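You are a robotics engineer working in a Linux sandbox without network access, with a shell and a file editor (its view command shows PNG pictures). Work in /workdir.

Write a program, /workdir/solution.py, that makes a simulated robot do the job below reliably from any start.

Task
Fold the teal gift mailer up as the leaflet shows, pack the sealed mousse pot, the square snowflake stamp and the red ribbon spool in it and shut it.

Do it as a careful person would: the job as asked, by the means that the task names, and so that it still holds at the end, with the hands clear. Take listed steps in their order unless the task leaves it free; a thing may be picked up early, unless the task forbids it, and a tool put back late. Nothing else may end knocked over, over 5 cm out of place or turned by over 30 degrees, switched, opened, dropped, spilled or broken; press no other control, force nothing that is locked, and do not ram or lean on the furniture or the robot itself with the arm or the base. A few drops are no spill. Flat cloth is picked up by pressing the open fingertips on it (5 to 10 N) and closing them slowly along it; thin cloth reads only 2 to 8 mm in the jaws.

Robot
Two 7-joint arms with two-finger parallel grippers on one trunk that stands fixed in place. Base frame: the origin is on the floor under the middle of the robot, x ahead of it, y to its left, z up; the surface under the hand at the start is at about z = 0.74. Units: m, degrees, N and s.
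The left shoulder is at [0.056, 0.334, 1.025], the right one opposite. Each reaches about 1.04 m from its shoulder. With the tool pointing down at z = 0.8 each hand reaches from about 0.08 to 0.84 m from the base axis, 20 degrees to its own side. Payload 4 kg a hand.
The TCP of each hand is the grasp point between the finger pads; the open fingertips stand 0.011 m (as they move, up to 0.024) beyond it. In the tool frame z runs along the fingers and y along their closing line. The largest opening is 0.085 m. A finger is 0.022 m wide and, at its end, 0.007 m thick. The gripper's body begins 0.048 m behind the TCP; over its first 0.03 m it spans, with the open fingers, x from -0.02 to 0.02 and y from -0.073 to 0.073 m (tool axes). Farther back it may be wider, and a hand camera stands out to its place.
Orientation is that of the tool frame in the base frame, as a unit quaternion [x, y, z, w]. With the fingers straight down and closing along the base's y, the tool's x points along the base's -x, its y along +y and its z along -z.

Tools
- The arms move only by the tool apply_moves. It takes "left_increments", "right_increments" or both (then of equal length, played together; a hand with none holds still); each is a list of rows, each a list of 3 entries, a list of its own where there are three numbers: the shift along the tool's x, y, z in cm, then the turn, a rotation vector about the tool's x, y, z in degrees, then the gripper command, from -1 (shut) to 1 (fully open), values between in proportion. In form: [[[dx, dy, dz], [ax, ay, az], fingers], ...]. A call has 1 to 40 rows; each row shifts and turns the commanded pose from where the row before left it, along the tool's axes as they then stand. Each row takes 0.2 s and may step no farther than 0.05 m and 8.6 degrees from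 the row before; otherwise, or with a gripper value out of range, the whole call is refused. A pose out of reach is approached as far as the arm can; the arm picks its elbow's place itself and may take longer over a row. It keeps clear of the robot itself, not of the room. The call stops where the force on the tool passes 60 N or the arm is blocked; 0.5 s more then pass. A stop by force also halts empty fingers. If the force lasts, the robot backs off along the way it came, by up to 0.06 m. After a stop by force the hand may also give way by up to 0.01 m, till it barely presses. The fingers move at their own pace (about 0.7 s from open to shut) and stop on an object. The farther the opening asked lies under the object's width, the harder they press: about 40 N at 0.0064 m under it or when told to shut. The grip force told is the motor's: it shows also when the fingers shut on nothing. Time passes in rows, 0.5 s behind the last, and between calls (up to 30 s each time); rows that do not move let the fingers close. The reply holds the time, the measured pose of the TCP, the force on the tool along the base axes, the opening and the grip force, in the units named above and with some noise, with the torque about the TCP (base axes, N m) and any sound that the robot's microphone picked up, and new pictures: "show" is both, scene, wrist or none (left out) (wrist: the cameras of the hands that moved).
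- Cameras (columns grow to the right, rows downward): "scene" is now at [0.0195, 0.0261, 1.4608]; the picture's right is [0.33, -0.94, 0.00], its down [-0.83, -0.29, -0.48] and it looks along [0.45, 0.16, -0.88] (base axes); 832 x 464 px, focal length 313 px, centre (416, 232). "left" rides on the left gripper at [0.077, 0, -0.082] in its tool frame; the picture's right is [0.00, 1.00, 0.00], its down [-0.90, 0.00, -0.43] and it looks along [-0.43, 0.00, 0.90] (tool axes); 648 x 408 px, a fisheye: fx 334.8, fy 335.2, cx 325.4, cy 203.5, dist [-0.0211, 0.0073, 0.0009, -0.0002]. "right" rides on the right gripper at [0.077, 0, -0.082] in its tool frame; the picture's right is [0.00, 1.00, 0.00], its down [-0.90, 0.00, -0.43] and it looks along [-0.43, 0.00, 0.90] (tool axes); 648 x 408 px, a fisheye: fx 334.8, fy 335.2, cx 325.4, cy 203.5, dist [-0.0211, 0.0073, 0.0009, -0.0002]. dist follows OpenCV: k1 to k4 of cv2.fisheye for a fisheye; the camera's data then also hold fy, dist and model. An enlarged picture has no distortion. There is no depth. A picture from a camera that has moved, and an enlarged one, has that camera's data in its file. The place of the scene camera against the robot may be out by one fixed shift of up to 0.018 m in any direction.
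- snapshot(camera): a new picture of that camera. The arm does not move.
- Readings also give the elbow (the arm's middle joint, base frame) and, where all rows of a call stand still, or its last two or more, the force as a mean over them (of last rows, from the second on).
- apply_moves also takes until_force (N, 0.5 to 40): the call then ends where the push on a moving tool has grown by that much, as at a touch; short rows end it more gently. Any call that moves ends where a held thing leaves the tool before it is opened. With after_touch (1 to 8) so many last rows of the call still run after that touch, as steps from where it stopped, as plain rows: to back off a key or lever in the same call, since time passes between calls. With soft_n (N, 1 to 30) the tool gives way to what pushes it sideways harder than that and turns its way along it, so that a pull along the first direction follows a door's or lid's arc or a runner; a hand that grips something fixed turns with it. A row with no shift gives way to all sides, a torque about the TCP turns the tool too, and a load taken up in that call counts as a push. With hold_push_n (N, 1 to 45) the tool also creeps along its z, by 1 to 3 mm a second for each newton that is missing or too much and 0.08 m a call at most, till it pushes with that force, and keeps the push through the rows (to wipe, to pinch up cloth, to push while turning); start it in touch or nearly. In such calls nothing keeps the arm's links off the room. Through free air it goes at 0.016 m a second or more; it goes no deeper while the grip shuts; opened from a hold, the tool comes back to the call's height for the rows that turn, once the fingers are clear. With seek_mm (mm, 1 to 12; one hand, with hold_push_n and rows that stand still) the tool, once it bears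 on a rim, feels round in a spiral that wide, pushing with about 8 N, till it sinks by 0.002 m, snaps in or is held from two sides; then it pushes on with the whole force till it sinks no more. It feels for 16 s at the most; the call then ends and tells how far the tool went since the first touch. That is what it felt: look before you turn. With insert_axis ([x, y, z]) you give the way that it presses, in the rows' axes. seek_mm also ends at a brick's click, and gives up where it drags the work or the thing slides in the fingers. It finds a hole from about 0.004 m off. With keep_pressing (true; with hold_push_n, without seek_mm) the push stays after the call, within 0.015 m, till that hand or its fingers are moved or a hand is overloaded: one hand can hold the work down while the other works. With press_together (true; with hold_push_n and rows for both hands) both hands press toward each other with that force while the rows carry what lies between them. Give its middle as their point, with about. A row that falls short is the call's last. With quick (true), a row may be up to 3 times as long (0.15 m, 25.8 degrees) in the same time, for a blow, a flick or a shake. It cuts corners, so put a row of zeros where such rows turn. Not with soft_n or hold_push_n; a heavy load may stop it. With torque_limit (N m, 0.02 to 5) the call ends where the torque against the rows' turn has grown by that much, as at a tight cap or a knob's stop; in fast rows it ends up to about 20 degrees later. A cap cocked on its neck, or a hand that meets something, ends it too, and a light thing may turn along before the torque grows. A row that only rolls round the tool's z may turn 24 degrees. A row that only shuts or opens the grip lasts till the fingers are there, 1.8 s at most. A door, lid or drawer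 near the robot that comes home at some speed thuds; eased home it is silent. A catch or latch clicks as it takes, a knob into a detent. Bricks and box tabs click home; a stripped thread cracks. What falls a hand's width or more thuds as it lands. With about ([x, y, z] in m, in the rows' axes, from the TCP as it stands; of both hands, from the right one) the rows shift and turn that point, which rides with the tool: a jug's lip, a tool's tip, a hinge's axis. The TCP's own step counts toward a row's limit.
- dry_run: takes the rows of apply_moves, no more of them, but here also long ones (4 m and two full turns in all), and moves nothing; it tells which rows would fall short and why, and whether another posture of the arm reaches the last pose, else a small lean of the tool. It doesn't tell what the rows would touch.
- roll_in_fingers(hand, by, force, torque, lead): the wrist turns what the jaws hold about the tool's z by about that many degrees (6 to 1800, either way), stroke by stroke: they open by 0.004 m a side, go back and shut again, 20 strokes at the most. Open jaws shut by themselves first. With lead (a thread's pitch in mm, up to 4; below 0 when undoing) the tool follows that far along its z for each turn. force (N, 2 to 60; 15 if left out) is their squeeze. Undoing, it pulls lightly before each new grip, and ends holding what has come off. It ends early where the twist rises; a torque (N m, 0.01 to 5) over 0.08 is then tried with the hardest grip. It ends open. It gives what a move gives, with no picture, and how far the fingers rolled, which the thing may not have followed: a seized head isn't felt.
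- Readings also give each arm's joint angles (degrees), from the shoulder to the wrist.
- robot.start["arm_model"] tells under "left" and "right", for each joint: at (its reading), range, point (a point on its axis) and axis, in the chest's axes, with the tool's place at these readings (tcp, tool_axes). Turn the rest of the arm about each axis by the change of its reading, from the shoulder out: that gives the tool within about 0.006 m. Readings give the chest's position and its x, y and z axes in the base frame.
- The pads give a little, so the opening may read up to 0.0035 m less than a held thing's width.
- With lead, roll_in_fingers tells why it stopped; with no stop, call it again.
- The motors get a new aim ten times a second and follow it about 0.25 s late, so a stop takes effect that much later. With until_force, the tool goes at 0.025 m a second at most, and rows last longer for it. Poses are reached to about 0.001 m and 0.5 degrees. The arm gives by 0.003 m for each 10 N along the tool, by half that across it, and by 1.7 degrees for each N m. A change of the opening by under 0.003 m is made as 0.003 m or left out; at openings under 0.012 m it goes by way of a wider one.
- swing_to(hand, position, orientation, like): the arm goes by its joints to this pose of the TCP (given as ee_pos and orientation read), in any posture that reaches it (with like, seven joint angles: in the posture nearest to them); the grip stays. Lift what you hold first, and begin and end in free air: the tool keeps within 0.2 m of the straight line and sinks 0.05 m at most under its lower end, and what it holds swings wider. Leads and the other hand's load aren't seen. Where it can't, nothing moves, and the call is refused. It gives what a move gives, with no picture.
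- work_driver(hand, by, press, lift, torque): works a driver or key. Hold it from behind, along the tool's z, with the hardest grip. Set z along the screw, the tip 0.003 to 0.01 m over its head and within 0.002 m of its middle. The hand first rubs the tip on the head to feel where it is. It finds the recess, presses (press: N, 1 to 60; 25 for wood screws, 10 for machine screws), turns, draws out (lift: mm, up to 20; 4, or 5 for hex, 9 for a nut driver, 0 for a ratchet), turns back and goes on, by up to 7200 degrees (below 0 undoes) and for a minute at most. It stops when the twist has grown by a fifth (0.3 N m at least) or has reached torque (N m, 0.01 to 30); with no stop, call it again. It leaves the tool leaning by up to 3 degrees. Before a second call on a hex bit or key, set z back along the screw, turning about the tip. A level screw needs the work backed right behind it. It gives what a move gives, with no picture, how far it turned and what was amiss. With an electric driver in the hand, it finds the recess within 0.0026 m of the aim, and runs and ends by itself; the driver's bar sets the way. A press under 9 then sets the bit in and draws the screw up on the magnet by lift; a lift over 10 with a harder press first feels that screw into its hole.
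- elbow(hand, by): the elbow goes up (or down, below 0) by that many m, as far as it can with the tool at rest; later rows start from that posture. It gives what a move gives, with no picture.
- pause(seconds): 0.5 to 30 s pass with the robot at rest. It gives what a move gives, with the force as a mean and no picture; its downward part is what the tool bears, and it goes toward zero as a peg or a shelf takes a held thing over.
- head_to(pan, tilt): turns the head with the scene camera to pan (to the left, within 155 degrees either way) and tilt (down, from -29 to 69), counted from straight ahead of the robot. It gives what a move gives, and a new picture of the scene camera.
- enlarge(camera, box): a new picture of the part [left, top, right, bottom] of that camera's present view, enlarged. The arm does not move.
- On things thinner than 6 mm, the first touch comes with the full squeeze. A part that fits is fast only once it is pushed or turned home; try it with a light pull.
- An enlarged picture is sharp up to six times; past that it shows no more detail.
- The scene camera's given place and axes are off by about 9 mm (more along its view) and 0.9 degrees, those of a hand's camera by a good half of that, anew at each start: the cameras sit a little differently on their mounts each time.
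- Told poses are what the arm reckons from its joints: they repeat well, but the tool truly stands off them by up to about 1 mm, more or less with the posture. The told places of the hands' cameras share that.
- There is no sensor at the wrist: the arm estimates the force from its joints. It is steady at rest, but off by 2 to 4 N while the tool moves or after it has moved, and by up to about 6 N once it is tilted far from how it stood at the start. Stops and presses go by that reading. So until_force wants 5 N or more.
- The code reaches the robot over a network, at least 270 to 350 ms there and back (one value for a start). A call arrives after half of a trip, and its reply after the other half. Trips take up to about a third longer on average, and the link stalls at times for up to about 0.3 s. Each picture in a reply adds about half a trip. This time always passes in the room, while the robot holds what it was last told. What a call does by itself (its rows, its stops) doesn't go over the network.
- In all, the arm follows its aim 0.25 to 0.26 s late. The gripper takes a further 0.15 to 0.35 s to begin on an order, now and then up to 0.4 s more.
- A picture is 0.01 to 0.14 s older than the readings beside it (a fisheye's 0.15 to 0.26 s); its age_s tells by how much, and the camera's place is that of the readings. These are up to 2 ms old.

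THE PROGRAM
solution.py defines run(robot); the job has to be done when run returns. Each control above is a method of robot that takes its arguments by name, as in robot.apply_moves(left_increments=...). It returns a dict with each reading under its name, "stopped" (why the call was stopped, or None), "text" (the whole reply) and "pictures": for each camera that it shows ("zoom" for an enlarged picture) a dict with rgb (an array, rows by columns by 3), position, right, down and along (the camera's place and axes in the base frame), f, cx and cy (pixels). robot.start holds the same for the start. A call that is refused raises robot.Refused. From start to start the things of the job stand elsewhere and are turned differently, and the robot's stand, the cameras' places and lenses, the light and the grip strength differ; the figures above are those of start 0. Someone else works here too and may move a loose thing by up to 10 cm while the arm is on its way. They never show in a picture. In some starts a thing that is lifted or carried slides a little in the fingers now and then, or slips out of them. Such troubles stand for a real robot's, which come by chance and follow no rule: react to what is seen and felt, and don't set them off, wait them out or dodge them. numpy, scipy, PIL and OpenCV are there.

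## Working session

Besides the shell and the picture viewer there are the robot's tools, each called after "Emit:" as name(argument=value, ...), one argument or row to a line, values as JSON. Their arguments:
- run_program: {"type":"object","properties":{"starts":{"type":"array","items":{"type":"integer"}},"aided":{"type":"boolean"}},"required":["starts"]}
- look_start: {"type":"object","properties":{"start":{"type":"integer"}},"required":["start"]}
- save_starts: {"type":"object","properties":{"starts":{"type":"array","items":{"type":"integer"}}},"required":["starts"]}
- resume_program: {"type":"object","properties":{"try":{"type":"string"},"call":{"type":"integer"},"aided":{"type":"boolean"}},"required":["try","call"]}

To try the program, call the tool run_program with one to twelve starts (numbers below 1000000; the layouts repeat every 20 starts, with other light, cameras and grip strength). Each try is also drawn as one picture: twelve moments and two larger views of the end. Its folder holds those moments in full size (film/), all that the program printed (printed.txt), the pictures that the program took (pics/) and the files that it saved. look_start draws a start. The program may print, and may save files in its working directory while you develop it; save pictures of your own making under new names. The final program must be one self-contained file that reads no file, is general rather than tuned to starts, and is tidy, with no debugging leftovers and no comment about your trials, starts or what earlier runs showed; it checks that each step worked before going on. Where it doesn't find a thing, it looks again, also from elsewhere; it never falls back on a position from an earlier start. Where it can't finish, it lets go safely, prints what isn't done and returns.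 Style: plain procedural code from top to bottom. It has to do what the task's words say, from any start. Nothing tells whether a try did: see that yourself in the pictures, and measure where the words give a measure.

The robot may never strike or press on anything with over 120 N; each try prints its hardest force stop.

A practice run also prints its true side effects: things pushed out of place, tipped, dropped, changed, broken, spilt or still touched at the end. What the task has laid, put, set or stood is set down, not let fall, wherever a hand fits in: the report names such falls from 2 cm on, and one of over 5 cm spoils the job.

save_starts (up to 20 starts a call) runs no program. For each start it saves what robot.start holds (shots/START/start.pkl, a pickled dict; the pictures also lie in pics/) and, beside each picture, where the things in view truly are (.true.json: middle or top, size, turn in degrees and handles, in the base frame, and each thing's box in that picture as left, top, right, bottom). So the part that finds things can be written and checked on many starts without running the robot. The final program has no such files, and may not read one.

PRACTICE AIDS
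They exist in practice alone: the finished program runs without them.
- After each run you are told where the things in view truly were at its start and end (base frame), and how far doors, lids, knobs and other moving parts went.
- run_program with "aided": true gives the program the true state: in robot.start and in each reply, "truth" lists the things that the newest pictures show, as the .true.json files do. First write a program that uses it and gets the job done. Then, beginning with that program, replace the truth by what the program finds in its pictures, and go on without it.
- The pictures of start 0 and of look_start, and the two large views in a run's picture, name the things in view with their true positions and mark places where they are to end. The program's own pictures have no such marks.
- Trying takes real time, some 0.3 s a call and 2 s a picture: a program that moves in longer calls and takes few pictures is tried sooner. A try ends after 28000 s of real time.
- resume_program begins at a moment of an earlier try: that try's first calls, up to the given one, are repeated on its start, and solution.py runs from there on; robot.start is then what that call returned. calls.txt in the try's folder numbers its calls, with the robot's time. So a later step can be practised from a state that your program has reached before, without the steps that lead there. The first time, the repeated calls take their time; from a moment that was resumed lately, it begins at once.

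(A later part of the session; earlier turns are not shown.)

Emit:
run_program(
  starts=[0,4,8,10,11,18,2,15],
  aided=true,
)

```text
start 0: the program ran to its end; ended at 920 s after 447 calls; force stops 0; side effects: none; picture: runs/051_start0/film.png
truly, at the start (base frame, m): teal gift mailer middle [0.5, 0.276, 0.741], turned -126.0 degrees; sealed mousse pot middle [0.328, -0.098, 0.752], turned -55.0 degrees; teal gift mailer inside top [0.503, 0.274, 0.743], turned -126.0 degrees; square snowflake stamp middle [0.423, -0.084, 0.752], turned -82.0 degrees; red ribbon spool middle [0.553, -0.119, 0.751], turned -76.0 degrees; teal gift mailer front wall middle [0.43, 0.326, 0.741], turned to 0.0 degrees (shut 90.0, open 0.0); teal gift mailer right front ear middle [0.365, 0.232, 0.741], turned to -0.0 degrees (shut 90.0, open 0.0); teal gift mailer right outer wall middle [0.429, 0.177, 0.741], turned to -0.0 degrees (shut 90.0, open 0.0); teal gift mailer left front ear middle [0.498, 0.419, 0.741], turned to -0.0 degrees (shut 90.0, open 0.0); teal gift mailer back wall middle [0.569, 0.227, 0.741], turned to -0.0 degrees (shut 90.0, open 0.0); teal gift mailer left outer wall middle [0.571, 0.376, 0.741], turned to -0.0 degrees (shut 90.0, open 0.0); teal gift mailer right wall top middle [0.41, 0.15, 0.741], turned to 0.0 degrees (shut 90.0, open 0.0); teal gift mailer right lid wing middle [0.578, 0.093, 0.741], turned to 0.0 degrees (shut 90.0, open 0.0); teal gift mailer right back ear middle [0.501, 0.134, 0.741], turned to 0.0 degrees (shut 90.0, open 0.0); teal gift mailer left wall top middle [0.59, 0.402, 0.741], turned to 0.0 degrees (shut 90.0, open 0.0); teal gift mailer left back ear middle [0.635, 0.321, 0.741], turned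 to 0.0 degrees (shut 90.0, open 0.0)
truly, at the end (base frame, m): teal gift mailer right wall top middle [0.528, 0.057, 0.8], turned to 84.1 degrees (shut 90.0, open 0.0); teal gift mailer left wall top middle [0.524, 0.237, 0.799], turned to 90.7 degrees (shut 90.0, open 0.0); teal gift mailer right lid wing middle [0.528, 0.065, 0.776], turned to 89.0 degrees (shut 90.0, open 0.0); teal gift mailer right outer wall middle [0.528, 0.054, 0.771], turned to 89.5 degrees (shut 90.0, open 0.0); teal gift mailer left lid wing middle [0.524, 0.229, 0.776], turned to 89.6 degrees (shut 90.0, open 0.0); teal gift mailer left outer wall middle [0.524, 0.241, 0.771], turned to 89.5 degrees (shut 90.0, open 0.0); teal gift mailer right inner wall middle [0.528, 0.061, 0.772], turned to 95.2 degrees (shut 90.0, open 0.0); teal gift mailer left inner wall middle [0.524, 0.233, 0.771], turned to 88.6 degrees (shut 90.0, open 0.0); teal gift mailer lid middle [0.526, 0.147, 0.797], turned to 91.2 degrees (shut 90.0, open 0.0); teal gift mailer back wall middle [0.582, 0.148, 0.771], turned to 91.2 degrees (shut 90.0, open 0.0); teal gift mailer front wall middle [0.469, 0.146, 0.77], turned to 89.3 degrees (shut 90.0, open 0.0); mailer leaflet middle [0.881, 0.144, 0.873], turned -94.0 degrees; snowflake t-shirt middle [0.633, 0.68, 0.772], its own corners (two of the hem, then the upper outer ends) [[0.554, 0.675, 0.741], [0.626, 0.683, 0.741], [0.682, 0.581, 0.741], [0.578, 0.756, 0.741]], the middle of its top edge [0.717, 0.657, 0.745], 20% lying open
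truly, parts that move: teal gift mailer front wall turns from 90 (shut) to 0 (open) degrees: 0 at the start, 0 to 138.2 on the way, 89.3 at the end; teal gift mailer right front ear turns from 90 (shut) to 0 (open) degrees: -0 at the start, -7 to 156.5 on the way, 89.5 at the end; teal gift mailer right outer wall turns from 90 (shut) to 0 (open) degrees: -0 at the start, -0 to 90.5 on the way, 89.5 at the end; teal gift mailer left front ear turns from 90 (shut) to 0 (open) degrees: -0 at the start, -7 to 165 on the way, 89.5 at the end; teal gift mailer back wall turns from 90 (shut) to 0 (open) degrees: -0 at the start, -0 to 92.4 on the way, 91.2 at the end; teal gift mailer left outer wall turns from 90 (shut) to 0 (open) degrees: -0 at the start, -0 to 90.5 on the way, 89.5 at the end; teal gift mailer right wall top turns from 90 (shut) to 0 (open) degrees: 0 at the start, 0 to 85.5 on the way, 84.1 at the end; teal gift mailer right lid wing turns from 90 (shut) to 0 (open) degrees: 0 at the start, 0 to 151.4 on the way, 89 at the end

start 4: the program ran to its end; ended at 225 s after 103 calls; force stops 0; side effects: none; picture: runs/051_start4/film.png
truly, at the start (base frame, m): teal gift mailer middle [0.537, 0.106, 0.741], turned 63.0 degrees; sealed mousse pot middle [0.439, -0.212, 0.752], turned -96.0 degrees; teal gift mailer inside top [0.533, 0.108, 0.743], turned 63.0 degrees; square snowflake stamp middle [0.561, -0.214, 0.752], turned -113.0 degrees; red ribbon spool middle [0.638, -0.191, 0.751], turned -104.0 degrees; teal gift mailer back wall middle [0.46, 0.145, 0.741], turned to -0.0 degrees (shut 90.0, open 0.0); teal gift mailer left back ear middle [0.41, 0.042, 0.741], turned to 0.0 degrees (shut 90.0, open 0.0);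 teal gift mailer left inner wall middle [0.453, -0.06, 0.741], turned to 0.0 degrees (shut 90.0, open 0.0); teal gift mailer lid middle [0.386, 0.183, 0.741], turned to -0.0 degrees (shut 90.0, open 0.0); teal gift mailer left outer wall middle [0.482, -0.003, 0.741], turned to -0.0 degrees (shut 90.0, open 0.0); teal gift mailer left lid wing middle [0.338, 0.091, 0.741], turned to 0.0 degrees (shut 90.0, open 0.0); teal gift mailer left wall top middle [0.467, -0.032, 0.741], turned to 0.0 degrees (shut 90.0, open 0.0); teal gift mailer left front ear middle [0.56, -0.034, 0.741], turned to -0.0 degrees (shut 90.0, open 0.0); teal gift mailer right back ear middle [0.514, 0.247, 0.741], turned to 0.0 degrees (shut 90.0, open 0.0); teal gift mailer front wall middle [0.613, 0.068, 0.741], turned to 0.0 degrees (shut 90.0, open 0.0); teal gift mailer right lid wing middle [0.431, 0.275, 0.741], turned to 0.0 degrees (shut 90.0, open 0.0)
truly, at the end (base frame, m): teal gift mailer middle [0.449, 0.125, 0.742], turned -85.0 degrees; sealed mousse pot middle [0.439, -0.212, 0.752], turned -96.0 degrees; teal gift mailer inside top [0.453, 0.126, 0.743], turned -85.0 degrees; square snowflake stamp middle [0.561, -0.214, 0.752], turned -113.0 degrees; red ribbon spool middle [0.638, -0.191, 0.751], turned -104.0 degrees; teal gift mailer left lid wing middle [0.515, 0.235, 0.854], turned to 1.5 degrees (shut 90.0, open 0.0); teal gift mailer tuck flap middle [0.538, 0.133, 0.932], turned to 0.1 degrees (shut 90.0, open 0.0); teal gift mailer lid middle [0.525, 0.132, 0.853], turned to 1.3 degrees (shut 90.0, open 0.0); teal gift mailer left back ear middle [0.5, 0.245, 0.769], turned to -1.0 degrees (shut 90.0, open 0.0); teal gift mailer left front ear middle [0.377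, 0.234, 0.769], turned to -0.9 degrees (shut 90.0, open 0.0); teal gift mailer left inner wall middle [0.432, 0.311, 0.742], turned to 0.0 degrees (shut 90.0, open 0.0); teal gift mailer left wall top middle [0.435, 0.279, 0.742], turned to 0.2 degrees (shut 90.0, open 0.0); teal gift mailer left outer wall middle [0.438, 0.247, 0.742], turned to 0.0 degrees (shut 90.0, open 0.0); teal gift mailer front wall middle [0.388, 0.12, 0.77], turned to 80.6 degrees (shut 90.0, open 0.0); teal gift mailer back wall middle [0.511, 0.131, 0.77], turned to 79.2 degrees (shut 90.0, open 0.0); teal gift mailer right lid wing middle [0.535, 0.029, 0.854], turned to 0.0 degrees (shut 90.0, open 0.0)
truly, parts that move: teal gift mailer back wall turns from 90 (shut) to 0 (open) degrees: -0 at the start, -0 to 79.4 on the way, 79.2 at the end; teal gift mailer left back ear turns from 90 (shut) to 0 (open) degrees: 0 at the start, -1 to 0.1 on the way, -1 at the end; teal gift mailer left inner wall turns from 90 (shut) to 0 (open) degrees: 0 at the start, 0 to 0 on the way, 0 at the end; teal gift mailer lid turns from 90 (shut) to 0 (open) degrees: -0 at the start, -1.9 to 13.9 on the way, 1.3 at the end; teal gift mailer left outer wall turns from 90 (shut) to 0 (open) degrees: -0 at the start, -0 to -0 on the way, 0 at the end; teal gift mailer left lid wing turns from 90 (shut) to 0 (open) degrees: 0 at the start, 0 to 10.1 on the way, 1.5 at the end; teal gift mailer left wall top turns from 90 (shut) to 0 (open) degrees: 0 at the start, 0 to 0.2 on the way, 0.2 at the end; teal gift mailer left front ear turns from 90 (shut) to 0 (open) degrees: -0 at the start, -7.4 to -0 on the way, -0.9 at the end
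Not done: the snowflake stamp was not found

start 8: the program ran to its end; ended at 830 s after 370 calls; force stops 0; side effects: none; picture: runs/051_start8/film.png
truly, at the start (base frame, m): teal gift mailer middle [0.453, 0.334, 0.741], turned -105.0 degrees; sealed mousse pot middle [0.356, -0.072, 0.752], turned -73.0 degrees; teal gift mailer inside top [0.457, 0.333, 0.743], turned -105.0 degrees; square snowflake stamp middle [0.431, -0.074, 0.752], turned -76.0 degrees; red ribbon spool middle [0.567, -0.025, 0.751], turned -61.0 degrees; teal gift mailer left back ear middle [0.564, 0.423, 0.741], turned to 0.0 degrees (shut 90.0, open 0.0); teal gift mailer back wall middle [0.535, 0.312, 0.741], turned to -0.0 degrees (shut 90.0, open 0.0); teal gift mailer left lid wing middle [0.644, 0.39, 0.741], turned to 0.0 degrees (shut 90.0, open 0.0); teal gift mailer left outer wall middle [0.485, 0.453, 0.741], turned to -0.0 degrees (shut 90.0, open 0.0); teal gift mailer lid middle [0.616, 0.29, 0.741], turned to -0.0 degrees (shut 90.0, open 0.0); teal gift mailer left wall top middle [0.493, 0.484, 0.741], turned to 0.0 degrees (shut 90.0, open 0.0); teal gift mailer left inner wall middle [0.502, 0.515, 0.741], turned to 0.0 degrees (shut 90.0, open 0.0); teal gift mailer left front ear middle [0.402, 0.467, 0.741], turned to -0.0 degrees (shut 90.0, open 0.0); teal gift mailer tuck flap middle [0.694, 0.269, 0.741], turned to -0.0 degrees (shut 90.0, open 0.0); teal gift mailer front wall middle [0.371, 0.357, 0.741], turned to 0.0 degrees (shut 90.0, open 0.0); teal gift mailer right back ear middle [0.504, 0.202, 0.741], turned to 0.0 degrees (shut 90.0, open 0.0)
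truly, at the end (base frame, m): teal gift mailer right wall top middle [0.535, 0.059, 0.8], turned to 79.1 degrees (shut 90.0, open 0.0); teal gift mailer left wall top middle [0.535, 0.24, 0.8], turned to 84.1 degrees (shut 90.0, open 0.0); teal gift mailer right lid wing middle [0.535, 0.067, 0.776], turned to 89.0 degrees (shut 90.0, open 0.0); teal gift mailer left lid wing middle [0.536, 0.232, 0.776], turned to 89.4 degrees (shut 90.0, open 0.0); teal gift mailer left outer wall middle [0.536, 0.243, 0.771], turned to 89.5 degrees (shut 90.0, open 0.0); teal gift mailer right outer wall middle [0.535, 0.056, 0.771], turned to 89.6 degrees (shut 90.0, open 0.0); teal gift mailer right inner wall middle [0.535, 0.063, 0.772], turned to 100.1 degrees (shut 90.0, open 0.0); teal gift mailer left inner wall middle [0.535, 0.236, 0.772], turned to 95.1 degrees (shut 90.0, open 0.0); teal gift mailer lid middle [0.535, 0.15, 0.797], turned to 91.3 degrees (shut 90.0, open 0.0); teal gift mailer back wall middle [0.591, 0.149, 0.771], turned to 91.1 degrees (shut 90.0, open 0.0); teal gift mailer front wall middle [0.478, 0.15, 0.77], turned to 89.3 degrees (shut 90.0, open 0.0); mailer leaflet middle [0.881, 0.238, 0.873], turned -89.0 degrees
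truly, parts that move: teal gift mailer left back ear turns from 90 (shut) to 0 (open) degrees: 0 at the start, -1 to 160.3 on the way, 89.5 at the end; teal gift mailer back wall turns from 90 (shut) to 0 (open) degrees: -0 at the start, -0 to 91.8 on the way, 91.1 at the end; teal gift mailer left lid wing turns from 90 (shut) to 0 (open) degrees: 0 at the start, 0 to 153.5 on the way, 89.4 at the end; teal gift mailer left outer wall turns from 90 (shut) to 0 (open) degrees: -0 at the start, -0 to 90.5 on the way, 89.5 at the end; teal gift mailer lid turns from 90 (shut) to 0 (open) degrees: -0 at the start, -4.3 to 91.3 on the way, 91.3 at the end; teal gift mailer left wall top turns from 90 (shut) to 0 (open) degrees: 0 at the start, 0 to 99.2 on the way, 84.1 at the end; teal gift mailer left inner wall turns from 90 (shut) to 0 (open) degrees: 0 at the start, 0 to 105.4 on the way, 95.1 at the end; teal gift mailer left front ear turns from 90 (shut) to 0 (open) degrees: -0 at the start, -9.9 to 162.1 on the way, 89.5 at the end

start 10: the program ran to its end; ended at 611 s after 298 calls; force stops 0; side effects: none; picture: runs/051_start10/film.png
truly, at the start (base frame, m): teal gift mailer middle [0.451, 0.038, 0.741], turned 6.0 degrees; sealed mousse pot middle [0.349, -0.223, 0.752], turned -107.0 degrees; teal gift mailer inside top [0.451, 0.042, 0.743], turned 6.0 degrees; square snowflake stamp middle [0.437, -0.209, 0.752], turned -82.0 degrees; red ribbon spool middle [0.523, -0.212, 0.751], turned -90.0 degrees; teal gift mailer right back ear middle [0.557, 0.133, 0.741], turned to 0.0 degrees (shut 90.0, open 0.0); teal gift mailer right outer wall middle [0.573, 0.05, 0.741], turned to -0.0 degrees (shut 90.0, open 0.0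); teal gift mailer back wall middle [0.442, 0.123, 0.741], turned to -0.0 degrees (shut 90.0, open 0.0); teal gift mailer right lid wing middle [0.537, 0.218, 0.741], turned to 0.0 degrees (shut 90.0, open 0.0); teal gift mailer right wall top middle [0.605, 0.054, 0.741], turned to 0.0 degrees (shut 90.0, open 0.0); teal gift mailer right inner wall middle [0.637, 0.057, 0.741], turned to 0.0 degrees (shut 90.0, open 0.0); teal gift mailer lid middle [0.434, 0.207, 0.741], turned to -0.0 degrees (shut 90.0, open 0.0); teal gift mailer right front ear middle [0.574, -0.034, 0.741], turned to -0.0 degrees (shut 90.0, open 0.0); teal gift mailer front wall middle [0.46, -0.047, 0.741], turned to 0.0 degrees (shut 90.0, open 0.0); teal gift mailer tuck flap middle [0.426, 0.286, 0.741], turned to -0.0 degrees (shut 90.0, open 0.0); teal gift mailer left back ear middle [0.328, 0.11, 0.741], turned to 0.0 degrees (shut 90.0, open 0.0)
truly, at the end (base frame, m): teal gift mailer middle [0.527, 0.135, 0.741], turned -95.0 degrees; sealed mousse pot middle [0.349, -0.223, 0.752], turned -107.0 degrees; teal gift mailer inside top [0.531, 0.135, 0.743], turned -95.0 degrees; square snowflake stamp middle [0.437, -0.209, 0.752], turned -82.0 degrees; red ribbon spool middle [0.523, -0.212, 0.751], turned -90.0 degrees; teal gift mailer right lid wing middle [0.628, 0.023, 0.842], turned to 5.7 degrees (shut 90.0, open 0.0); teal gift mailer left lid wing middle [0.647, 0.228, 0.841], turned to 1.3 degrees (shut 90.0, open 0.0); teal gift mailer tuck flap middle [0.677, 0.122, 0.91], turned to 0.2 degrees (shut 90.0, open 0.0); teal gift mailer right back ear middle [0.567, 0.038, 0.778], turned to 81.7 degrees (shut 90.0, open 0.0); teal gift mailer left back ear middle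 [0.583, 0.22, 0.778], turned to 91.9 degrees (shut 90.0, open 0.0); teal gift mailer lid middle [0.638, 0.125, 0.84], turned to -0.2 degrees (shut 90.0, open 0.0); teal gift mailer left front ear middle [0.498, 0.226, 0.773], turned to 94.2 degrees (shut 90.0, open 0.0); teal gift mailer right wall top middle [0.513, -0.016, 0.754], turned to 54.5 degrees (shut 90.0, open 0.0); teal gift mailer right inner wall middle [0.516, 0.011, 0.756], turned to 119.1 degrees (shut 90.0, open 0.0); teal gift mailer left inner wall middle [0.543, 0.321, 0.743], turned to 0.6 degrees (shut 90.0, open 0.0); teal gift mailer right front ear middle [0.482, 0.047, 0.773], turned to 85.3 degrees (shut 90.0, open 0.0)
truly, parts that move: teal gift mailer right back ear turns from 90 (shut) to 0 (open) degrees: 0 at the start, -5.1 to 153.4 on the way, 81.7 at the end; teal gift mailer right outer wall turns from 90 (shut) to 0 (open) degrees: -0 at the start, -0.1 to 90.4 on the way, 9.5 at the end; teal gift mailer back wall turns from 90 (shut) to 0 (open) degrees: -0 at the start, -0 to 92.1 on the way, 60.7 at the end; teal gift mailer right lid wing turns from 90 (shut) to 0 (open) degrees: 0 at the start, 0 to 19.7 on the way, 5.7 at the end; teal gift mailer right wall top turns from 90 (shut) to 0 (open) degrees: 0 at the start, 0 to 72.6 on the way, 54.5 at the end; teal gift mailer right inner wall turns from 90 (shut) to 0 (open) degrees: 0 at the start, 0 to 143.8 on the way, 119.1 at the end; teal gift mailer lid turns from 90 (shut) to 0 (open) degrees: -0 at the start, -1.8 to 14.4 on the way, -0.2 at the end; teal gift mailer right front ear turns from 90 (shut) to 0 (open) degrees: -0 at the start, -6.5 to 155.4 on the way, 85.3 at the end
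Not done: the side walls

start 11: the program ran to its end; ended at 601 s after 297 calls; force stops 0; side effects: none; picture: runs/051_start11/film.png
truly, at the start (base frame, m): teal gift mailer middle [0.501, 0.08, 0.741], turned -137.0 degrees; sealed mousse pot middle [0.426, -0.239, 0.752], turned -80.0 degrees; teal gift mailer inside top [0.504, 0.077, 0.743], turned -137.0 degrees; square snowflake stamp middle [0.538, -0.203, 0.752], turned -69.0 degrees; red ribbon spool middle [0.67, -0.24, 0.751], turned -97.0 degrees; teal gift mailer back wall middle [0.56, 0.017, 0.741], turned to -0.0 degrees (shut 90.0, open 0.0); teal gift mailer left outer wall middle [0.591, 0.164, 0.741], turned to -0.0 degrees (shut 90.0, open 0.0); teal gift mailer front wall middle [0.443, 0.142, 0.741], turned to 0.0 degrees (shut 90.0, open 0.0); teal gift mailer left back ear middle [0.642, 0.097, 0.741], turned to 0.0 degrees (shut 90.0, open 0.0); teal gift mailer left wall top middle [0.614, 0.186, 0.741], turned to 0.0 degrees (shut 90.0, open 0.0); teal gift mailer left front ear middle [0.527, 0.22, 0.741], turned to -0.0 degrees (shut 90.0, open 0.0); teal gift mailer left inner wall middle [0.637, 0.207, 0.741], turned to 0.0 degrees (shut 90.0, open 0.0); teal gift mailer right outer wall middle [0.412, -0.004, 0.741], turned to -0.0 degrees (shut 90.0, open 0.0); teal gift mailer lid middle [0.617, -0.044, 0.741], turned to -0.0 degrees (shut 90.0, open 0.0); teal gift mailer right back ear middle [0.475, -0.06, 0.741], turned to 0.0 degrees (shut 90.0, open 0.0); teal gift mailer left lid wing middle [0.693, 0.026, 0.741], turned to 0.0 degrees (shut 90.0, open 0.0)
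truly, at the end (base frame, m): teal gift mailer middle [0.522, 0.135, 0.741], turned -98.0 degrees; sealed mousse pot middle [0.426, -0.239, 0.752], turned -80.0 degrees; teal gift mailer inside top [0.526, 0.134, 0.743], turned -98.0 degrees; square snowflake stamp middle [0.538, -0.203, 0.752], turned -69.0 degrees; red ribbon spool middle [0.67, -0.24, 0.751], turned -97.0 degrees; teal gift mailer right lid wing middle [0.612, 0.018, 0.845], turned to 4.5 degrees (shut 90.0, open 0.0); teal gift mailer tuck flap middle [0.662, 0.116, 0.915], turned to 0.2 degrees (shut 90.0, open 0.0); teal gift mailer left lid wing middle [0.64, 0.223, 0.844], turned to 1.3 degrees (shut 90.0, open 0.0); teal gift mailer lid middle [0.627, 0.121, 0.843], turned to -0.2 degrees (shut 90.0, open 0.0); teal gift mailer right inner wall middle [0.504, 0.004, 0.783], turned to 80.2 degrees (shut 90.0, open 0.0); teal gift mailer right back ear middle [0.555, 0.039, 0.777], turned to 89.6 degrees (shut 90.0, open 0.0); teal gift mailer left back ear middle [0.579, 0.217, 0.777], turned to 92.1 degrees (shut 90.0, open 0.0); teal gift mailer left front ear middle [0.497, 0.226, 0.773], turned to 95.0 degrees (shut 90.0, open 0.0); teal gift mailer left inner wall middle [0.546, 0.32, 0.743], turned to 0.5 degrees (shut 90.0, open 0.0); teal gift mailer left wall top middle [0.542, 0.288, 0.742], turned to 0.7 degrees (shut 90.0, open 0.0); teal gift mailer right front ear middle [0.473, 0.051, 0.773], turned to 92.6 degrees (shut 90.0, open 0.0)
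truly, parts that move: teal gift mailer back wall turns from 90 (shut) to 0 (open) degrees: -0 at the start, -0 to 92.1 on the way, 63.4 at the end; teal gift mailer left outer wall turns from 90 (shut) to 0 (open) degrees: -0 at the start, -0 to 2.5 on the way, 0.5 at the end; teal gift mailer front wall turns from 90 (shut) to 0 (open) degrees: 0 at the start, 0 to 137.3 on the way, 80.2 at the end; teal gift mailer left back ear turns from 90 (shut) to 0 (open) degrees: 0 at the start, -1 to 158.5 on the way, 92.1 at the end; teal gift mailer left wall top turns from 90 (shut) to 0 (open) degrees: 0 at the start, 0 to 0.7 on the way, 0.7 at the end; teal gift mailer left front ear turns from 90 (shut) to 0 (open) degrees: -0 at the start, -5.3 to 163.8 on the way, 95 at the end; teal gift mailer left inner wall turns from 90 (shut) to 0 (open) degrees: 0 at the start, 0 to 0.5 on the way, 0.5 at the end; teal gift mailer right outer wall turns from 90 (shut) to 0 (open) degrees: -0 at the start, -0.1 to 90.5 on the way, 16 at the end
Not done: the side walls

start 18: the program ran to its end; ended at 756 s after 350 calls; force stops 0; side effects: none; picture: runs/051_start18/film.png
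truly, at the start (base frame, m): teal gift mailer middle [0.537, -0.012, 0.741], turned -1.0 degrees; sealed mousse pot middle [0.427, -0.268, 0.752], turned -122.0 degrees; teal gift mailer inside top [0.537, -0.008, 0.743], turned -1.0 degrees; square snowflake stamp middle [0.543, -0.261, 0.752], turned -104.0 degrees; red ribbon spool middle [0.619, -0.286, 0.751], turned -92.0 degrees; teal gift mailer back wall middle [0.539, 0.074, 0.741], turned to -0.0 degrees (shut 90.0, open 0.0); teal gift mailer lid middle [0.54, 0.158, 0.741], turned to -0.0 degrees (shut 90.0, open 0.0); teal gift mailer right back ear middle [0.653, 0.07, 0.741], turned to 0.0 degrees (shut 90.0, open 0.0); teal gift mailer left back ear middle [0.424, 0.074, 0.741], turned to 0.0 degrees (shut 90.0, open 0.0); teal gift mailer front wall middle [0.535, -0.097, 0.741], turned to 0.0 degrees (shut 90.0, open 0.0); teal gift mailer left front ear middle [0.421, -0.094, 0.741], turned to -0.0 degrees (shut 90.0, open 0.0); teal gift mailer right lid wing middle [0.643, 0.157, 0.741], turned to 0.0 degrees (shut 90.0, open 0.0); teal gift mailer left lid wing middle [0.437, 0.16, 0.741], turned to 0.0 degrees (shut 90.0, open 0.0); teal gift mailer right outer wall middle [0.659, -0.014, 0.741], turned to -0.0 degrees (shut 90.0, open 0.0); teal gift mailer left outer wall middle [0.414, -0.01, 0.741], turned to -0.0 degrees (shut 90.0, open 0.0); teal gift mailer tuck flap middle [0.542, 0.238, 0.741], turned to -0.0 degrees (shut 90.0, open 0.0)
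truly, at the end (base frame, m): teal gift mailer middle [0.536, 0.118, 0.741], turned -90.0 degrees; sealed mousse pot middle [0.43, -0.267, 0.753], turned -122.0 degrees; teal gift mailer inside top [0.54, 0.118, 0.743], turned -90.0 degrees; square snowflake stamp middle [0.543, -0.261, 0.752], turned -104.0 degrees; red ribbon spool middle [0.619, -0.286, 0.751], turned -92.0 degrees; teal gift mailer left lid wing middle [0.594, 0.222, 0.855], turned to 1.3 degrees (shut 90.0, open 0.0); teal gift mailer right lid wing middle [0.595, 0.015, 0.855], turned to 0.6 degrees (shut 90.0, open 0.0); teal gift mailer tuck flap middle [0.596, 0.118, 0.935], turned to 0.1 degrees (shut 90.0, open 0.0); teal gift mailer left wall top middle [0.536, 0.208, 0.8], turned to 80.4 degrees (shut 90.0, open 0.0); teal gift mailer right wall top middle [0.536, 0.028, 0.8], turned to 80.8 degrees (shut 90.0, open 0.0); teal gift mailer lid middle [0.595, 0.118, 0.854], turned to -0.2 degrees (shut 90.0, open 0.0); teal gift mailer left outer wall middle [0.536, 0.212, 0.771], turned to 89.6 degrees (shut 90.0, open 0.0); teal gift mailer right outer wall middle [0.536, 0.025, 0.771], turned to 89.6 degrees (shut 90.0, open 0.0); teal gift mailer left inner wall middle [0.536, 0.205, 0.772], turned to 98.8 degrees (shut 90.0, open 0.0); teal gift mailer right inner wall middle [0.536, 0.032, 0.772], turned to 98.4 degrees (shut 90.0, open 0.0); teal gift mailer right front ear middle [0.505, 0.028, 0.769], turned to 89.5 degrees (shut 90.0, open 0.0)
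truly, parts that move: teal gift mailer back wall turns from 90 (shut) to 0 (open) degrees: -0 at the start, -0 to 91.6 on the way, 89.1 at the end; teal gift mailer lid turns from 90 (shut) to 0 (open) degrees: -0 at the start, -1.8 to 14.3 on the way, -0.2 at the end; teal gift mailer right back ear turns from 90 (shut) to 0 (open) degrees: 0 at the start, -4.8 to 155.4 on the way, 89.5 at the end; teal gift mailer left back ear turns from 90 (shut) to 0 (open) degrees: 0 at the start, -1 to 158.2 on the way, 89.5 at the end; teal gift mailer front wall turns from 90 (shut) to 0 (open) degrees: 0 at the start, 0 to 136.2 on the way, 89.9 at the end; teal gift mailer left front ear turns from 90 (shut) to 0 (open) degrees: -0 at the start, -3.3 to 161.6 on the way, 89.5 at the end; teal gift mailer right lid wing turns from 90 (shut) to 0 (open) degrees: 0 at the start, 0 to 13.7 on the way, 0.6 at the end; teal gift mailer left lid wing turns from 90 (shut) to 0 (open) degrees: 0 at the start, 0 to 9.6 on the way, 1.3 at the end
Starting anew on packing the mousse pot: the mousse pot is not between the fingers
Starting anew on packing the mousse pot: the mousse pot is not between the fingers
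Starting anew on packing the mousse pot: the mousse pot is not between the fingers
Starting anew on packing the mousse pot: the mousse pot is not between the fingers
Starting anew on packing the mousse pot: the mousse pot is not between the fingers
Starting anew on packing the mousse pot: the mousse pot is not between the fingers
Starting anew on packing the mousse pot: the mousse pot is not between the fingers
Not done: packing the mousse pot

start 2: the program ran to its end; ended at 831 s after 390 calls; force stops 0; side effects: none; picture: runs/051_start2/film.png
truly, at the start (base frame, m): teal gift mailer middle [0.398, 0.166, 0.741], turned -51.0 degrees; sealed mousse pot middle [0.337, -0.079, 0.752], turned -86.0 degrees; teal gift mailer inside top [0.401, 0.169, 0.743], turned -51.0 degrees; square snowflake stamp middle [0.409, -0.092, 0.752], turned -59.0 degrees; red ribbon spool middle [0.493, -0.096, 0.751], turned -105.0 degrees; teal gift mailer back wall middle [0.465, 0.22, 0.741], turned to -0.0 degrees (shut 90.0, open 0.0); teal gift mailer lid middle [0.531, 0.272, 0.741], turned to -0.0 degrees (shut 90.0, open 0.0); teal gift mailer left lid wing middle [0.467, 0.353, 0.741], turned to 0.0 degrees (shut 90.0, open 0.0); teal gift mailer left back ear middle [0.392, 0.309, 0.741], turned to 0.0 degrees (shut 90.0, open 0.0); teal gift mailer right inner wall middle [0.514, 0.02, 0.741], turned to 0.0 degrees (shut 90.0, open 0.0); teal gift mailer tuck flap middle [0.593, 0.322, 0.741], turned to -0.0 degrees (shut 90.0, open 0.0); teal gift mailer right wall top middle [0.495, 0.045, 0.741], turned to 0.0 degrees (shut 90.0, open 0.0); teal gift mailer right lid wing middle [0.596, 0.192, 0.741], turned to 0.0 degrees (shut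 90.0, open 0.0); teal gift mailer left outer wall middle [0.322, 0.262, 0.741], turned to -0.0 degrees (shut 90.0, open 0.0); teal gift mailer right back ear middle [0.535, 0.129, 0.741], turned to 0.0 degrees (shut 90.0, open 0.0); teal gift mailer right front ear middle [0.404, 0.024, 0.741], turned to -0.0 degrees (shut 90.0, open 0.0)
truly, at the end (base frame, m): teal gift mailer left wall top middle [0.533, 0.238, 0.8], turned to 80.9 degrees (shut 90.0, open 0.0); teal gift mailer right wall top middle [0.531, 0.058, 0.8], turned to 81.8 degrees (shut 90.0, open 0.0); teal gift mailer left lid wing middle [0.533, 0.23, 0.776], turned to 89.0 degrees (shut 90.0, open 0.0); teal gift mailer left outer wall middle [0.533, 0.241, 0.771], turned to 89.6 degrees (shut 90.0, open 0.0); teal gift mailer right lid wing middle [0.532, 0.065, 0.776], turned to 89.0 degrees (shut 90.0, open 0.0); teal gift mailer left inner wall middle [0.533, 0.234, 0.772], turned to 98.3 degrees (shut 90.0, open 0.0); teal gift mailer right outer wall middle [0.531, 0.054, 0.771], turned to 89.6 degrees (shut 90.0, open 0.0); teal gift mailer right inner wall middle [0.531, 0.061, 0.772], turned to 97.4 degrees (shut 90.0, open 0.0); teal gift mailer lid middle [0.532, 0.148, 0.797], turned to 91.2 degrees (shut 90.0, open 0.0); teal gift mailer back wall middle [0.588, 0.147, 0.771], turned to 91.2 degrees (shut 90.0, open 0.0); teal gift mailer front wall middle [0.475, 0.148, 0.77], turned to 89.2 degrees (shut 90.0, open 0.0); mailer leaflet middle [0.83, 0.18, 0.873], turned -90.0 degrees; snowflake t-shirt middle [0.583, 0.679, 0.772], its own corners (two of the hem, then the upper outer ends) [[0.504, 0.675, 0.741], [0.576, 0.683, 0.741], [0.632, 0.581, 0.741], [0.528, 0.756,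 0.741]], the middle of its top edge [0.667, 0.656, 0.745], 20% lying open
truly, parts that move: teal gift mailer back wall turns from 90 (shut) to 0 (open) degrees: -0 at the start, -0 to 92 on the way, 91.2 at the end; teal gift mailer lid turns from 90 (shut) to 0 (open) degrees: -0 at the start, -4.3 to 91.2 on the way, 91.2 at the end; teal gift mailer left lid wing turns from 90 (shut) to 0 (open) degrees: 0 at the start, 0 to 152.1 on the way, 89 at the end; teal gift mailer left back ear turns from 90 (shut) to 0 (open) degrees: 0 at the start, -1 to 159.2 on the way, 89.5 at the end; teal gift mailer right inner wall turns from 90 (shut) to 0 (open) degrees: 0 at the start, 0 to 118.9 on the way, 97.4 at the end; teal gift mailer tuck flap turns from 90 (shut) to 0 (open) degrees: -0 at the start, -0 to 133.7 on the way, 88.3 at the end; teal gift mailer right wall top turns from 90 (shut) to 0 (open) degrees: 0 at the start, 0 to 83.2 on the way, 81.8 at the end; teal gift mailer right lid wing turns from 90 (shut) to 0 (open) degrees: 0 at the start, 0 to 149.7 on the way, 89 at the end

start 15: the program ran to its end; ended at 746 s after 339 calls; force stops 0; side effects: none; picture: runs/051_start15/film.png
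truly, at the start (base frame, m): teal gift mailer middle [0.403, 0.125, 0.741], turned -99.0 degrees; sealed mousse pot middle [0.315, -0.146, 0.752], turned -93.0 degrees; teal gift mailer inside top [0.407, 0.125, 0.743], turned -99.0 degrees; square snowflake stamp middle [0.387, -0.13, 0.752], turned -108.0 degrees; red ribbon spool middle [0.484, -0.128, 0.751], turned -106.0 degrees; teal gift mailer left back ear middle [0.504, 0.225, 0.741], turned to 0.0 degrees (shut 90.0, open 0.0); teal gift mailer left outer wall middle [0.422, 0.246, 0.741], turned to -0.0 degrees (shut 90.0, open 0.0); teal gift mailer left wall top middle [0.428, 0.278, 0.741], turned to 0.0 degrees (shut 90.0, open 0.0); teal gift mailer left inner wall middle [0.433, 0.31, 0.741], turned to 0.0 degrees (shut 90.0, open 0.0); teal gift mailer left lid wing middle [0.588, 0.2, 0.741], turned to 0.0 degrees (shut 90.0, open 0.0); teal gift mailer back wall middle [0.487, 0.112, 0.741], turned to -0.0 degrees (shut 90.0, open 0.0); teal gift mailer left front ear middle [0.338, 0.252, 0.741], turned to -0.0 degrees (shut 90.0, open 0.0); teal gift mailer lid middle [0.57, 0.098, 0.741], turned to -0.0 degrees (shut 90.0, open 0.0); teal gift mailer front wall middle [0.319, 0.139, 0.741], turned to 0.0 degrees (shut 90.0, open 0.0); teal gift mailer tuck flap middle [0.649, 0.085, 0.741], turned to -0.0 degrees (shut 90.0, open 0.0); teal gift mailer right back ear middle [0.468, -0.001, 0.741], turned to 0.0 degrees (shut 90.0, open 0.0)
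truly, at the end (base frame, m): teal gift mailer right wall top middle [0.528, 0.064, 0.8], turned to 82.8 degrees (shut 90.0, open 0.0); teal gift mailer left wall top middle [0.528, 0.245, 0.8], turned to 80.4 degrees (shut 90.0, open 0.0); teal gift mailer right lid wing middle [0.528, 0.072, 0.776], turned to 89.0 degrees (shut 90.0, open 0.0); teal gift mailer left lid wing middle [0.528, 0.237, 0.776], turned to 89.4 degrees (shut 90.0, open 0.0); teal gift mailer right outer wall middle [0.528, 0.061, 0.771], turned to 89.6 degrees (shut 90.0, open 0.0); teal gift mailer left outer wall middle [0.528, 0.248, 0.771], turned to 89.6 degrees (shut 90.0, open 0.0); teal gift mailer right inner wall middle [0.528, 0.068, 0.772], turned to 96.4 degrees (shut 90.0, open 0.0); teal gift mailer left inner wall middle [0.528, 0.241, 0.772], turned to 98.8 degrees (shut 90.0, open 0.0); teal gift mailer lid middle [0.528, 0.155, 0.797], turned to 91.2 degrees (shut 90.0, open 0.0); teal gift mailer back wall middle [0.584, 0.155, 0.771], turned to 91.2 degrees (shut 90.0, open 0.0); teal gift mailer tuck flap middle [0.474, 0.155, 0.769], turned to 88.4 degrees (shut 90.0, open 0.0); teal gift mailer front wall middle [0.471, 0.155, 0.77], turned to 89.2 degrees (shut 90.0, open 0.0); mailer leaflet middle [0.829, 0.105, 0.873], turned -93.0 degrees; snowflake t-shirt middle [0.583, 0.63, 0.772], its own corners (two of the hem, then the upper outer ends) [[0.504, 0.625, 0.741], [0.576, 0.633, 0.741], [0.632, 0.531, 0.741], [0.528, 0.706, 0.741]], the middle of its top edge [0.667, 0.607, 0.745], 20% lying open
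truly, parts that move: teal gift mailer left back ear turns from 90 (shut) to 0 (open) degrees: 0 at the start, -1 to 158.1 on the way, 89.5 at the end; teal gift mailer left outer wall turns from 90 (shut) to 0 (open) degrees: -0 at the start, -0 to 90 on the way, 89.6 at the end; teal gift mailer left wall top turns from 90 (shut) to 0 (open) degrees: 0 at the start, 0 to 98.7 on the way, 80.4 at the end; teal gift mailer left inner wall turns from 90 (shut) to 0 (open) degrees: 0 at the start, 0 to 105.3 on the way, 98.8 at the end; teal gift mailer left lid wing turns from 90 (shut) to 0 (open) degrees: 0 at the start, 0 to 154.1 on the way, 89.4 at the end; teal gift mailer back wall turns from 90 (shut) to 0 (open) degrees: -0 at the start, -0 to 91.7 on the way, 91.2 at the end; teal gift mailer left front ear turns from 90 (shut) to 0 (open) degrees: -0 at the start, -12.4 to 162.2 on the way, 89.5 at the end; teal gift mailer lid turns from 90 (shut) to 0 (open) degrees: -0 at the start, -4.9 to 91.2 on the way, 91.2 at the end
Starting anew on packing the snowflake stamp: stopped in row 5 (right hand): the held thing left the tool; the commanded pose is now the measured one
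Starting anew on packing the snowflake stamp: the snowflake stamp has moved
```

```bash
cd /workdir; for s in 4 18 15; do echo "== $s"; cut -c1-170 runs/051_start$s/out.txt; done
```

```text
== 4
[8 t12] blank 1.00 x=537 y=106 yaw=63 err[0.9 3.3 -0.0] 
edge 295.0 goal 450.0 130 {'mouss': array([ 439.1, -211.8]), 'snowf': array([ 560.3, -210.5]), 'ribbo': array([ 635.9, -186.5])}
[19 t38] drag_blank  x=509 y=90 yaw=4 err[0.4 3.6 0.2]  el-470
[31 t63] drag_blank  x=466 y=114 yaw=-64 err[1.0 3.5 0.1]  
[43 t83] drag_blank  x=450 y=127 yaw=-87 err[0.5 3.5 -0.0]  
[46 t88] calibrate   err[0.4 3.3 -0.0]  
calibrated  err[-1.0 -0.7 0.2]  [ 0.2 -0.5 -0.5 -4.7 -0.6  4.4] [-0.4 -0.5 -0.4 -3.7  0.  10.1]
[72 t152] raise_front   err[-0.9 -0.6 0.4]  
[95 t214] raise_back  y=125 yaw=-85 err[-0.9 -0.4 0.5]  el-417
   snowf [-234.7  462.7] 34.0 (array([347.8,  80.1,  12. ]), 0)
   snowf [-234.9  495.4] -4.0 (array([347.8,  80.1,  12. ]), 0)
   snowf [-235.1  528.3] 40.0 (array([347.8,  80.1,  12. ]), 0)
   snowf [-235.3  561.4] 26.0 (array([347.8,  80.1,  12. ]), 0)
Not done: the snowflake stamp was not found
== 18
[8 t24] blank 1.00 x=537 y=-12 err[0.1 -2.8 0.2] 
edge 360.0 goal 505.0 120.0 {'mouss': array([ 427.7, -275.3]), 'snowf': array([ 542.5, -263.7]), 'ribbo': array([ 617.2, -285. ])}
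[20 t50] drag_blank  x=511 y=113 yaw=-68 err[0.2 -4.3 0.0]  
[32 t70] drag_blank  x=506 y=124 yaw=-89 err[0.7 -3.4 -0.2]  
[35 t74] calibrate   err[0.4 -3.6 -0.2]  
calibrated  err[0.2 1.4 -0.4]  [-0.1 -0.3 -0.1  2.2  2.  -4.6] [ 0.1 -0.3  0.6  4.7 -0.6 -5.8]
[61 t140] raise_front  x=509 y=122 err[0.1 1.1 -0.1]  
[71 t159] shift_box  x=475 y=118 err[-0.4 1.2 -0.3]  
[94 t222] raise_back  x=472 err[0.5 0.9 -0.0]  el-421
[104 t243] shift_box  x=532 err[0.0 1.1 0.0]  
[122 t293] fold_ears  Rbe=91 Rfe=92 err[0.5 0.8 -0.7]  el-483
[138 t339] fold_ears  Lbe=92 Lfe=94 err[0.0 0.8 -0.5]  
[151 t369] stand_walls  yaw=-92 err[0.5 1.5 -0.2]  
[189 t441] fold_side  x=504 y=127 Rbe=87 Ro=52 Rfe=87 Rt=39 Ri=70 err[0.4 0.7 -0.5] Rt-7 Ri+28 el-450
   CHEAT ['right inner']
[199 t461] shift_box  x=533 y=119 yaw=-90 err[0.5 1.1 -0.3]  
   225 heard: click, click
[231 t520] fold_side  x=535 y=117 Rbe=90 Ro=90 Rfe=90 Rt=81 Ri=98 err[0.0 1.3 0.1]  el-440
   253 heard: click, click
[259 t578] fold_side  Lbe=90 Lo=90 Lt=80 Li=99 err[0.7 0.8 -0.1]  
   mouss [1.1 0.5]  (array([ 387.4, -109. ,   12. ]), 0)
   mouss [ 5.4 -1.1]  (array([ 387.4, -109. ,   12. ]), 0)
   packed mouss [ 386.9 -107.9] (array([ 387.4, -109. ,   13. ]), 0)
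Starting anew on packing the mousse pot: the mousse pot is not between the fingers
[272 t602] until   err[1.1 1.2 -0.1]  
   mouss [1.7 1.3]  (array([ 387.7, -109.5,   13. ]), 0)
   mouss [ 5.4 -0.8]  (array([ 387.7, -109.5,   13. ]), 0)
   packed mouss [ 386.4 -107.8] (array([ 387.7, -108.5,   13. ]), 0)
Starting anew on packing the mousse pot: the mousse pot is not between the fingers
[285 t627] until   err[1.4 1.1 -0.2]  
   mouss [0.6 1.5]  (array([ 387.8, -108.3,   13. ]), 0)
   mouss [5.1 0.1]  (array([ 387.8, -108.3,   13. ]), 0)
   packed mouss [ 386.3 -107.7] (array([ 386.8, -108.3,   13. ]), 0)
Starting anew on packing the mousse pot: the mousse pot is not between the fingers
[298 t653] until   err[1.4 1.1 -0.1]  
   mouss [0.4 0.8]  (array([ 386.6, -107.5,   13. ]), 0)
   mouss [ 4.9 -0.6]  (array([ 386.6, -107.5,   13. ]), 0)
   packed mouss [ 385.9 -107.1] (array([ 386.6, -107.5,   13. ]), 0)
Starting anew on packing the mousse pot: the mousse pot is not between the fingers
[311 t678] until   err[1.1 0.9 -0.1]  
   mouss [0.9 0.5]  (array([ 386.4, -107.5,   13. ]), 0)
   mouss [ 4.9 -1.2]  (array([ 386.4, -107.5,   13. ]), 0)
   packed mouss [ 385.9 -106.6] (array([ 386.4, -107.5,   13. ]), 0)
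Starting anew on packing the mousse pot: the mousse pot is not between the fingers
[324 t704] until   err[1.4 0.9 -0.1]  
   mouss [0.9 1.5]  (array([ 386.4, -107.9,   13. ]), 0)
   mouss [-0.4  1.3]  (array([ 386.4, -107.9,   13. ]), 0)
   packed mouss [ 384.9 -106.9] (array([ 386.4, -107.9,   13. ]), 0)
Starting anew on packing the mousse pot: the mousse pot is not between the fingers
[337 t730] until   err[1.3 1.0 -0.1]  
   mouss [1.4 0.9]  (array([ 386.5, -107.9,   13. ]), 0)
   mouss [0.  0.7]  (array([ 386.5, -107.9,   13. ]), 0)
   packed mouss [ 385.6 -106.4] (array([ 386.5, -106.9,   13. ]), 0)
Starting anew on packing the mousse pot: the mousse pot is not between the fingers
[350 t754] until   err[1.5 1.2 -0.1]  
Not done: packing the mousse pot
== 15
[8 t10] blank 0.99 x=403 y=125 yaw=-99 err[-1.6 -0.1 -0.1] 
edge 210.0 goal 375.0 160.19701564289082 {'mouss': array([ 310.5, -147.5]), 'snowf': array([ 385.9, -130.5]), 'ribbo': array([ 483.3, -129.8])}
[19 t31] drag_blank  x=381 y=159 yaw=-91 err[-1.7 0.1 -0.4]  el-439
[22 t34] calibrate   err[-1.7 -0.0 -0.4]  
calibrated  err[1.0 0.0 -0.3]  [-0.2 -0.1  0.1  1.3  6.8 -1.8] [ 0.3  0.  -0.3 -0.6  0.2  7.3]
[48 t98] raise_front   err[0.5 -0.4 -0.3]  
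[69 t158] raise_back  x=379 y=157 err[0.6 -0.0 -0.2]  
[79 t178] shift_box  x=531 y=160 err[1.1 0.0 0.0]  
[97 t229] fold_ears  Rbe=90 Rfe=92 err[0.9 -0.2 0.4]  el-448
[113 t276] fold_ears  x=533 Lbe=92 Lfe=95 err[0.7 0.3 -0.5]  
[126 t306] stand_walls  Rw=3 err[0.8 -0.7 0.1] Lfe+4 
   157 heard: click, click
[163 t376] fold_side  x=538 Ri=96 Rt=83 Ro=90 Rfe=90 err[1.0 -0.3 0.1] Lfe+4 el-413
   185 heard: click, click
[191 t434] fold_side  x=542 yaw=-93 Lbe=90 Lo=90 Lt=80 err[1.6 -0.3 -0.0]  
   mouss [0.7 0.6]  (array([ 315.8, -213.3,   12. ]), 0)
   mouss [ 4.9 -1.7]  (array([ 315.8, -213.3,   12. ]), 0)
[207 t467] pack  Li=99 err[1.5 -0.5 0.0]  
   packed mouss [ 40.1 -17.6] (array([ 43.5, -17.7,  16. ]), 0)
   snowf [1.2 0.6] -1.0 (array([ 295.9, -142.4,   12. ]), 0)
   snowf [ 0.7 -0. ] 1.0 (array([ 295.9, -142.4,   12. ]), 0)
  !stop 215 stopped in row 5 (right hand): the held thing left the tool; the commanded pose is now the
   packed snowf [ 295.3 -141.2] (array([266.7, -98.7,  20. ]), 90)
Starting anew on packing the snowflake stamp: stopped in row 5 (right hand): the held thing left the tool; the commanded pose is now the measured one
[221 t490] until   err[1.7 -0.4 -0.0]  
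   snowf [0.3 1.8] -36.0 (array([266.9, -98.8,  20. ]), 90)
   snowf [0.3 6.1] -42.0 (array([ 223.8, -158. ,   20. ]), 90)
   packed snowf [265.1 -98.5] (array([ 223.8, -158. ,   20. ]), 90)
Starting anew on packing the snowflake stamp: the snowflake stamp has moved
[231 t508] until   err[1.9 -0.3 -0.0]  
   snowf [-0.7  1.3] 34.0 (array([ 224. , -158.2,   20. ]), 90)
   snowf [ 4.7 -0.8] 28.0 (array([ 224. , -158.2,   20. ]), 90)
[247 t542] pack   err[1.8 -0.5 -0.0]  
   packed snowf [-34.8 -19.7] (array([-43.6, -19.4,  23. ]), 90)
   ribbo [1.  0.2]  (array([289.1, -45.6,  11. ]), 0)
   ribbo [-2.2 -0. ]  (array([289.1, -45.6,  11. ]), 0)
[263 t573] pack   err[1.8 -0.5 -0.1]  
   packed ribbo [-4.5 27.1] (array([ 0.2, 25.9, 14. ]), 0)
[277 t610] fold_tuck  x=545 y=153 T=80 err[1.2 -0.7 -0.0]  
[293 t646] fold_wing  x=548 y=156 Rw=85 err[1.3 -0.4 -0.1]  
[307 t678] fold_wing  x=550 Lw=90 err[1.0 0.1 -0.1] Lw+4 
[317 t697] shift_box  x=532 yaw=-90 err[1.2 -0.5 -0.2] Lw+5 
[339 t744] shut_lid  x=528 Rw=89 err[0.3 -0.6 -0.1] Lw+5 Rfe-4 el-434
```

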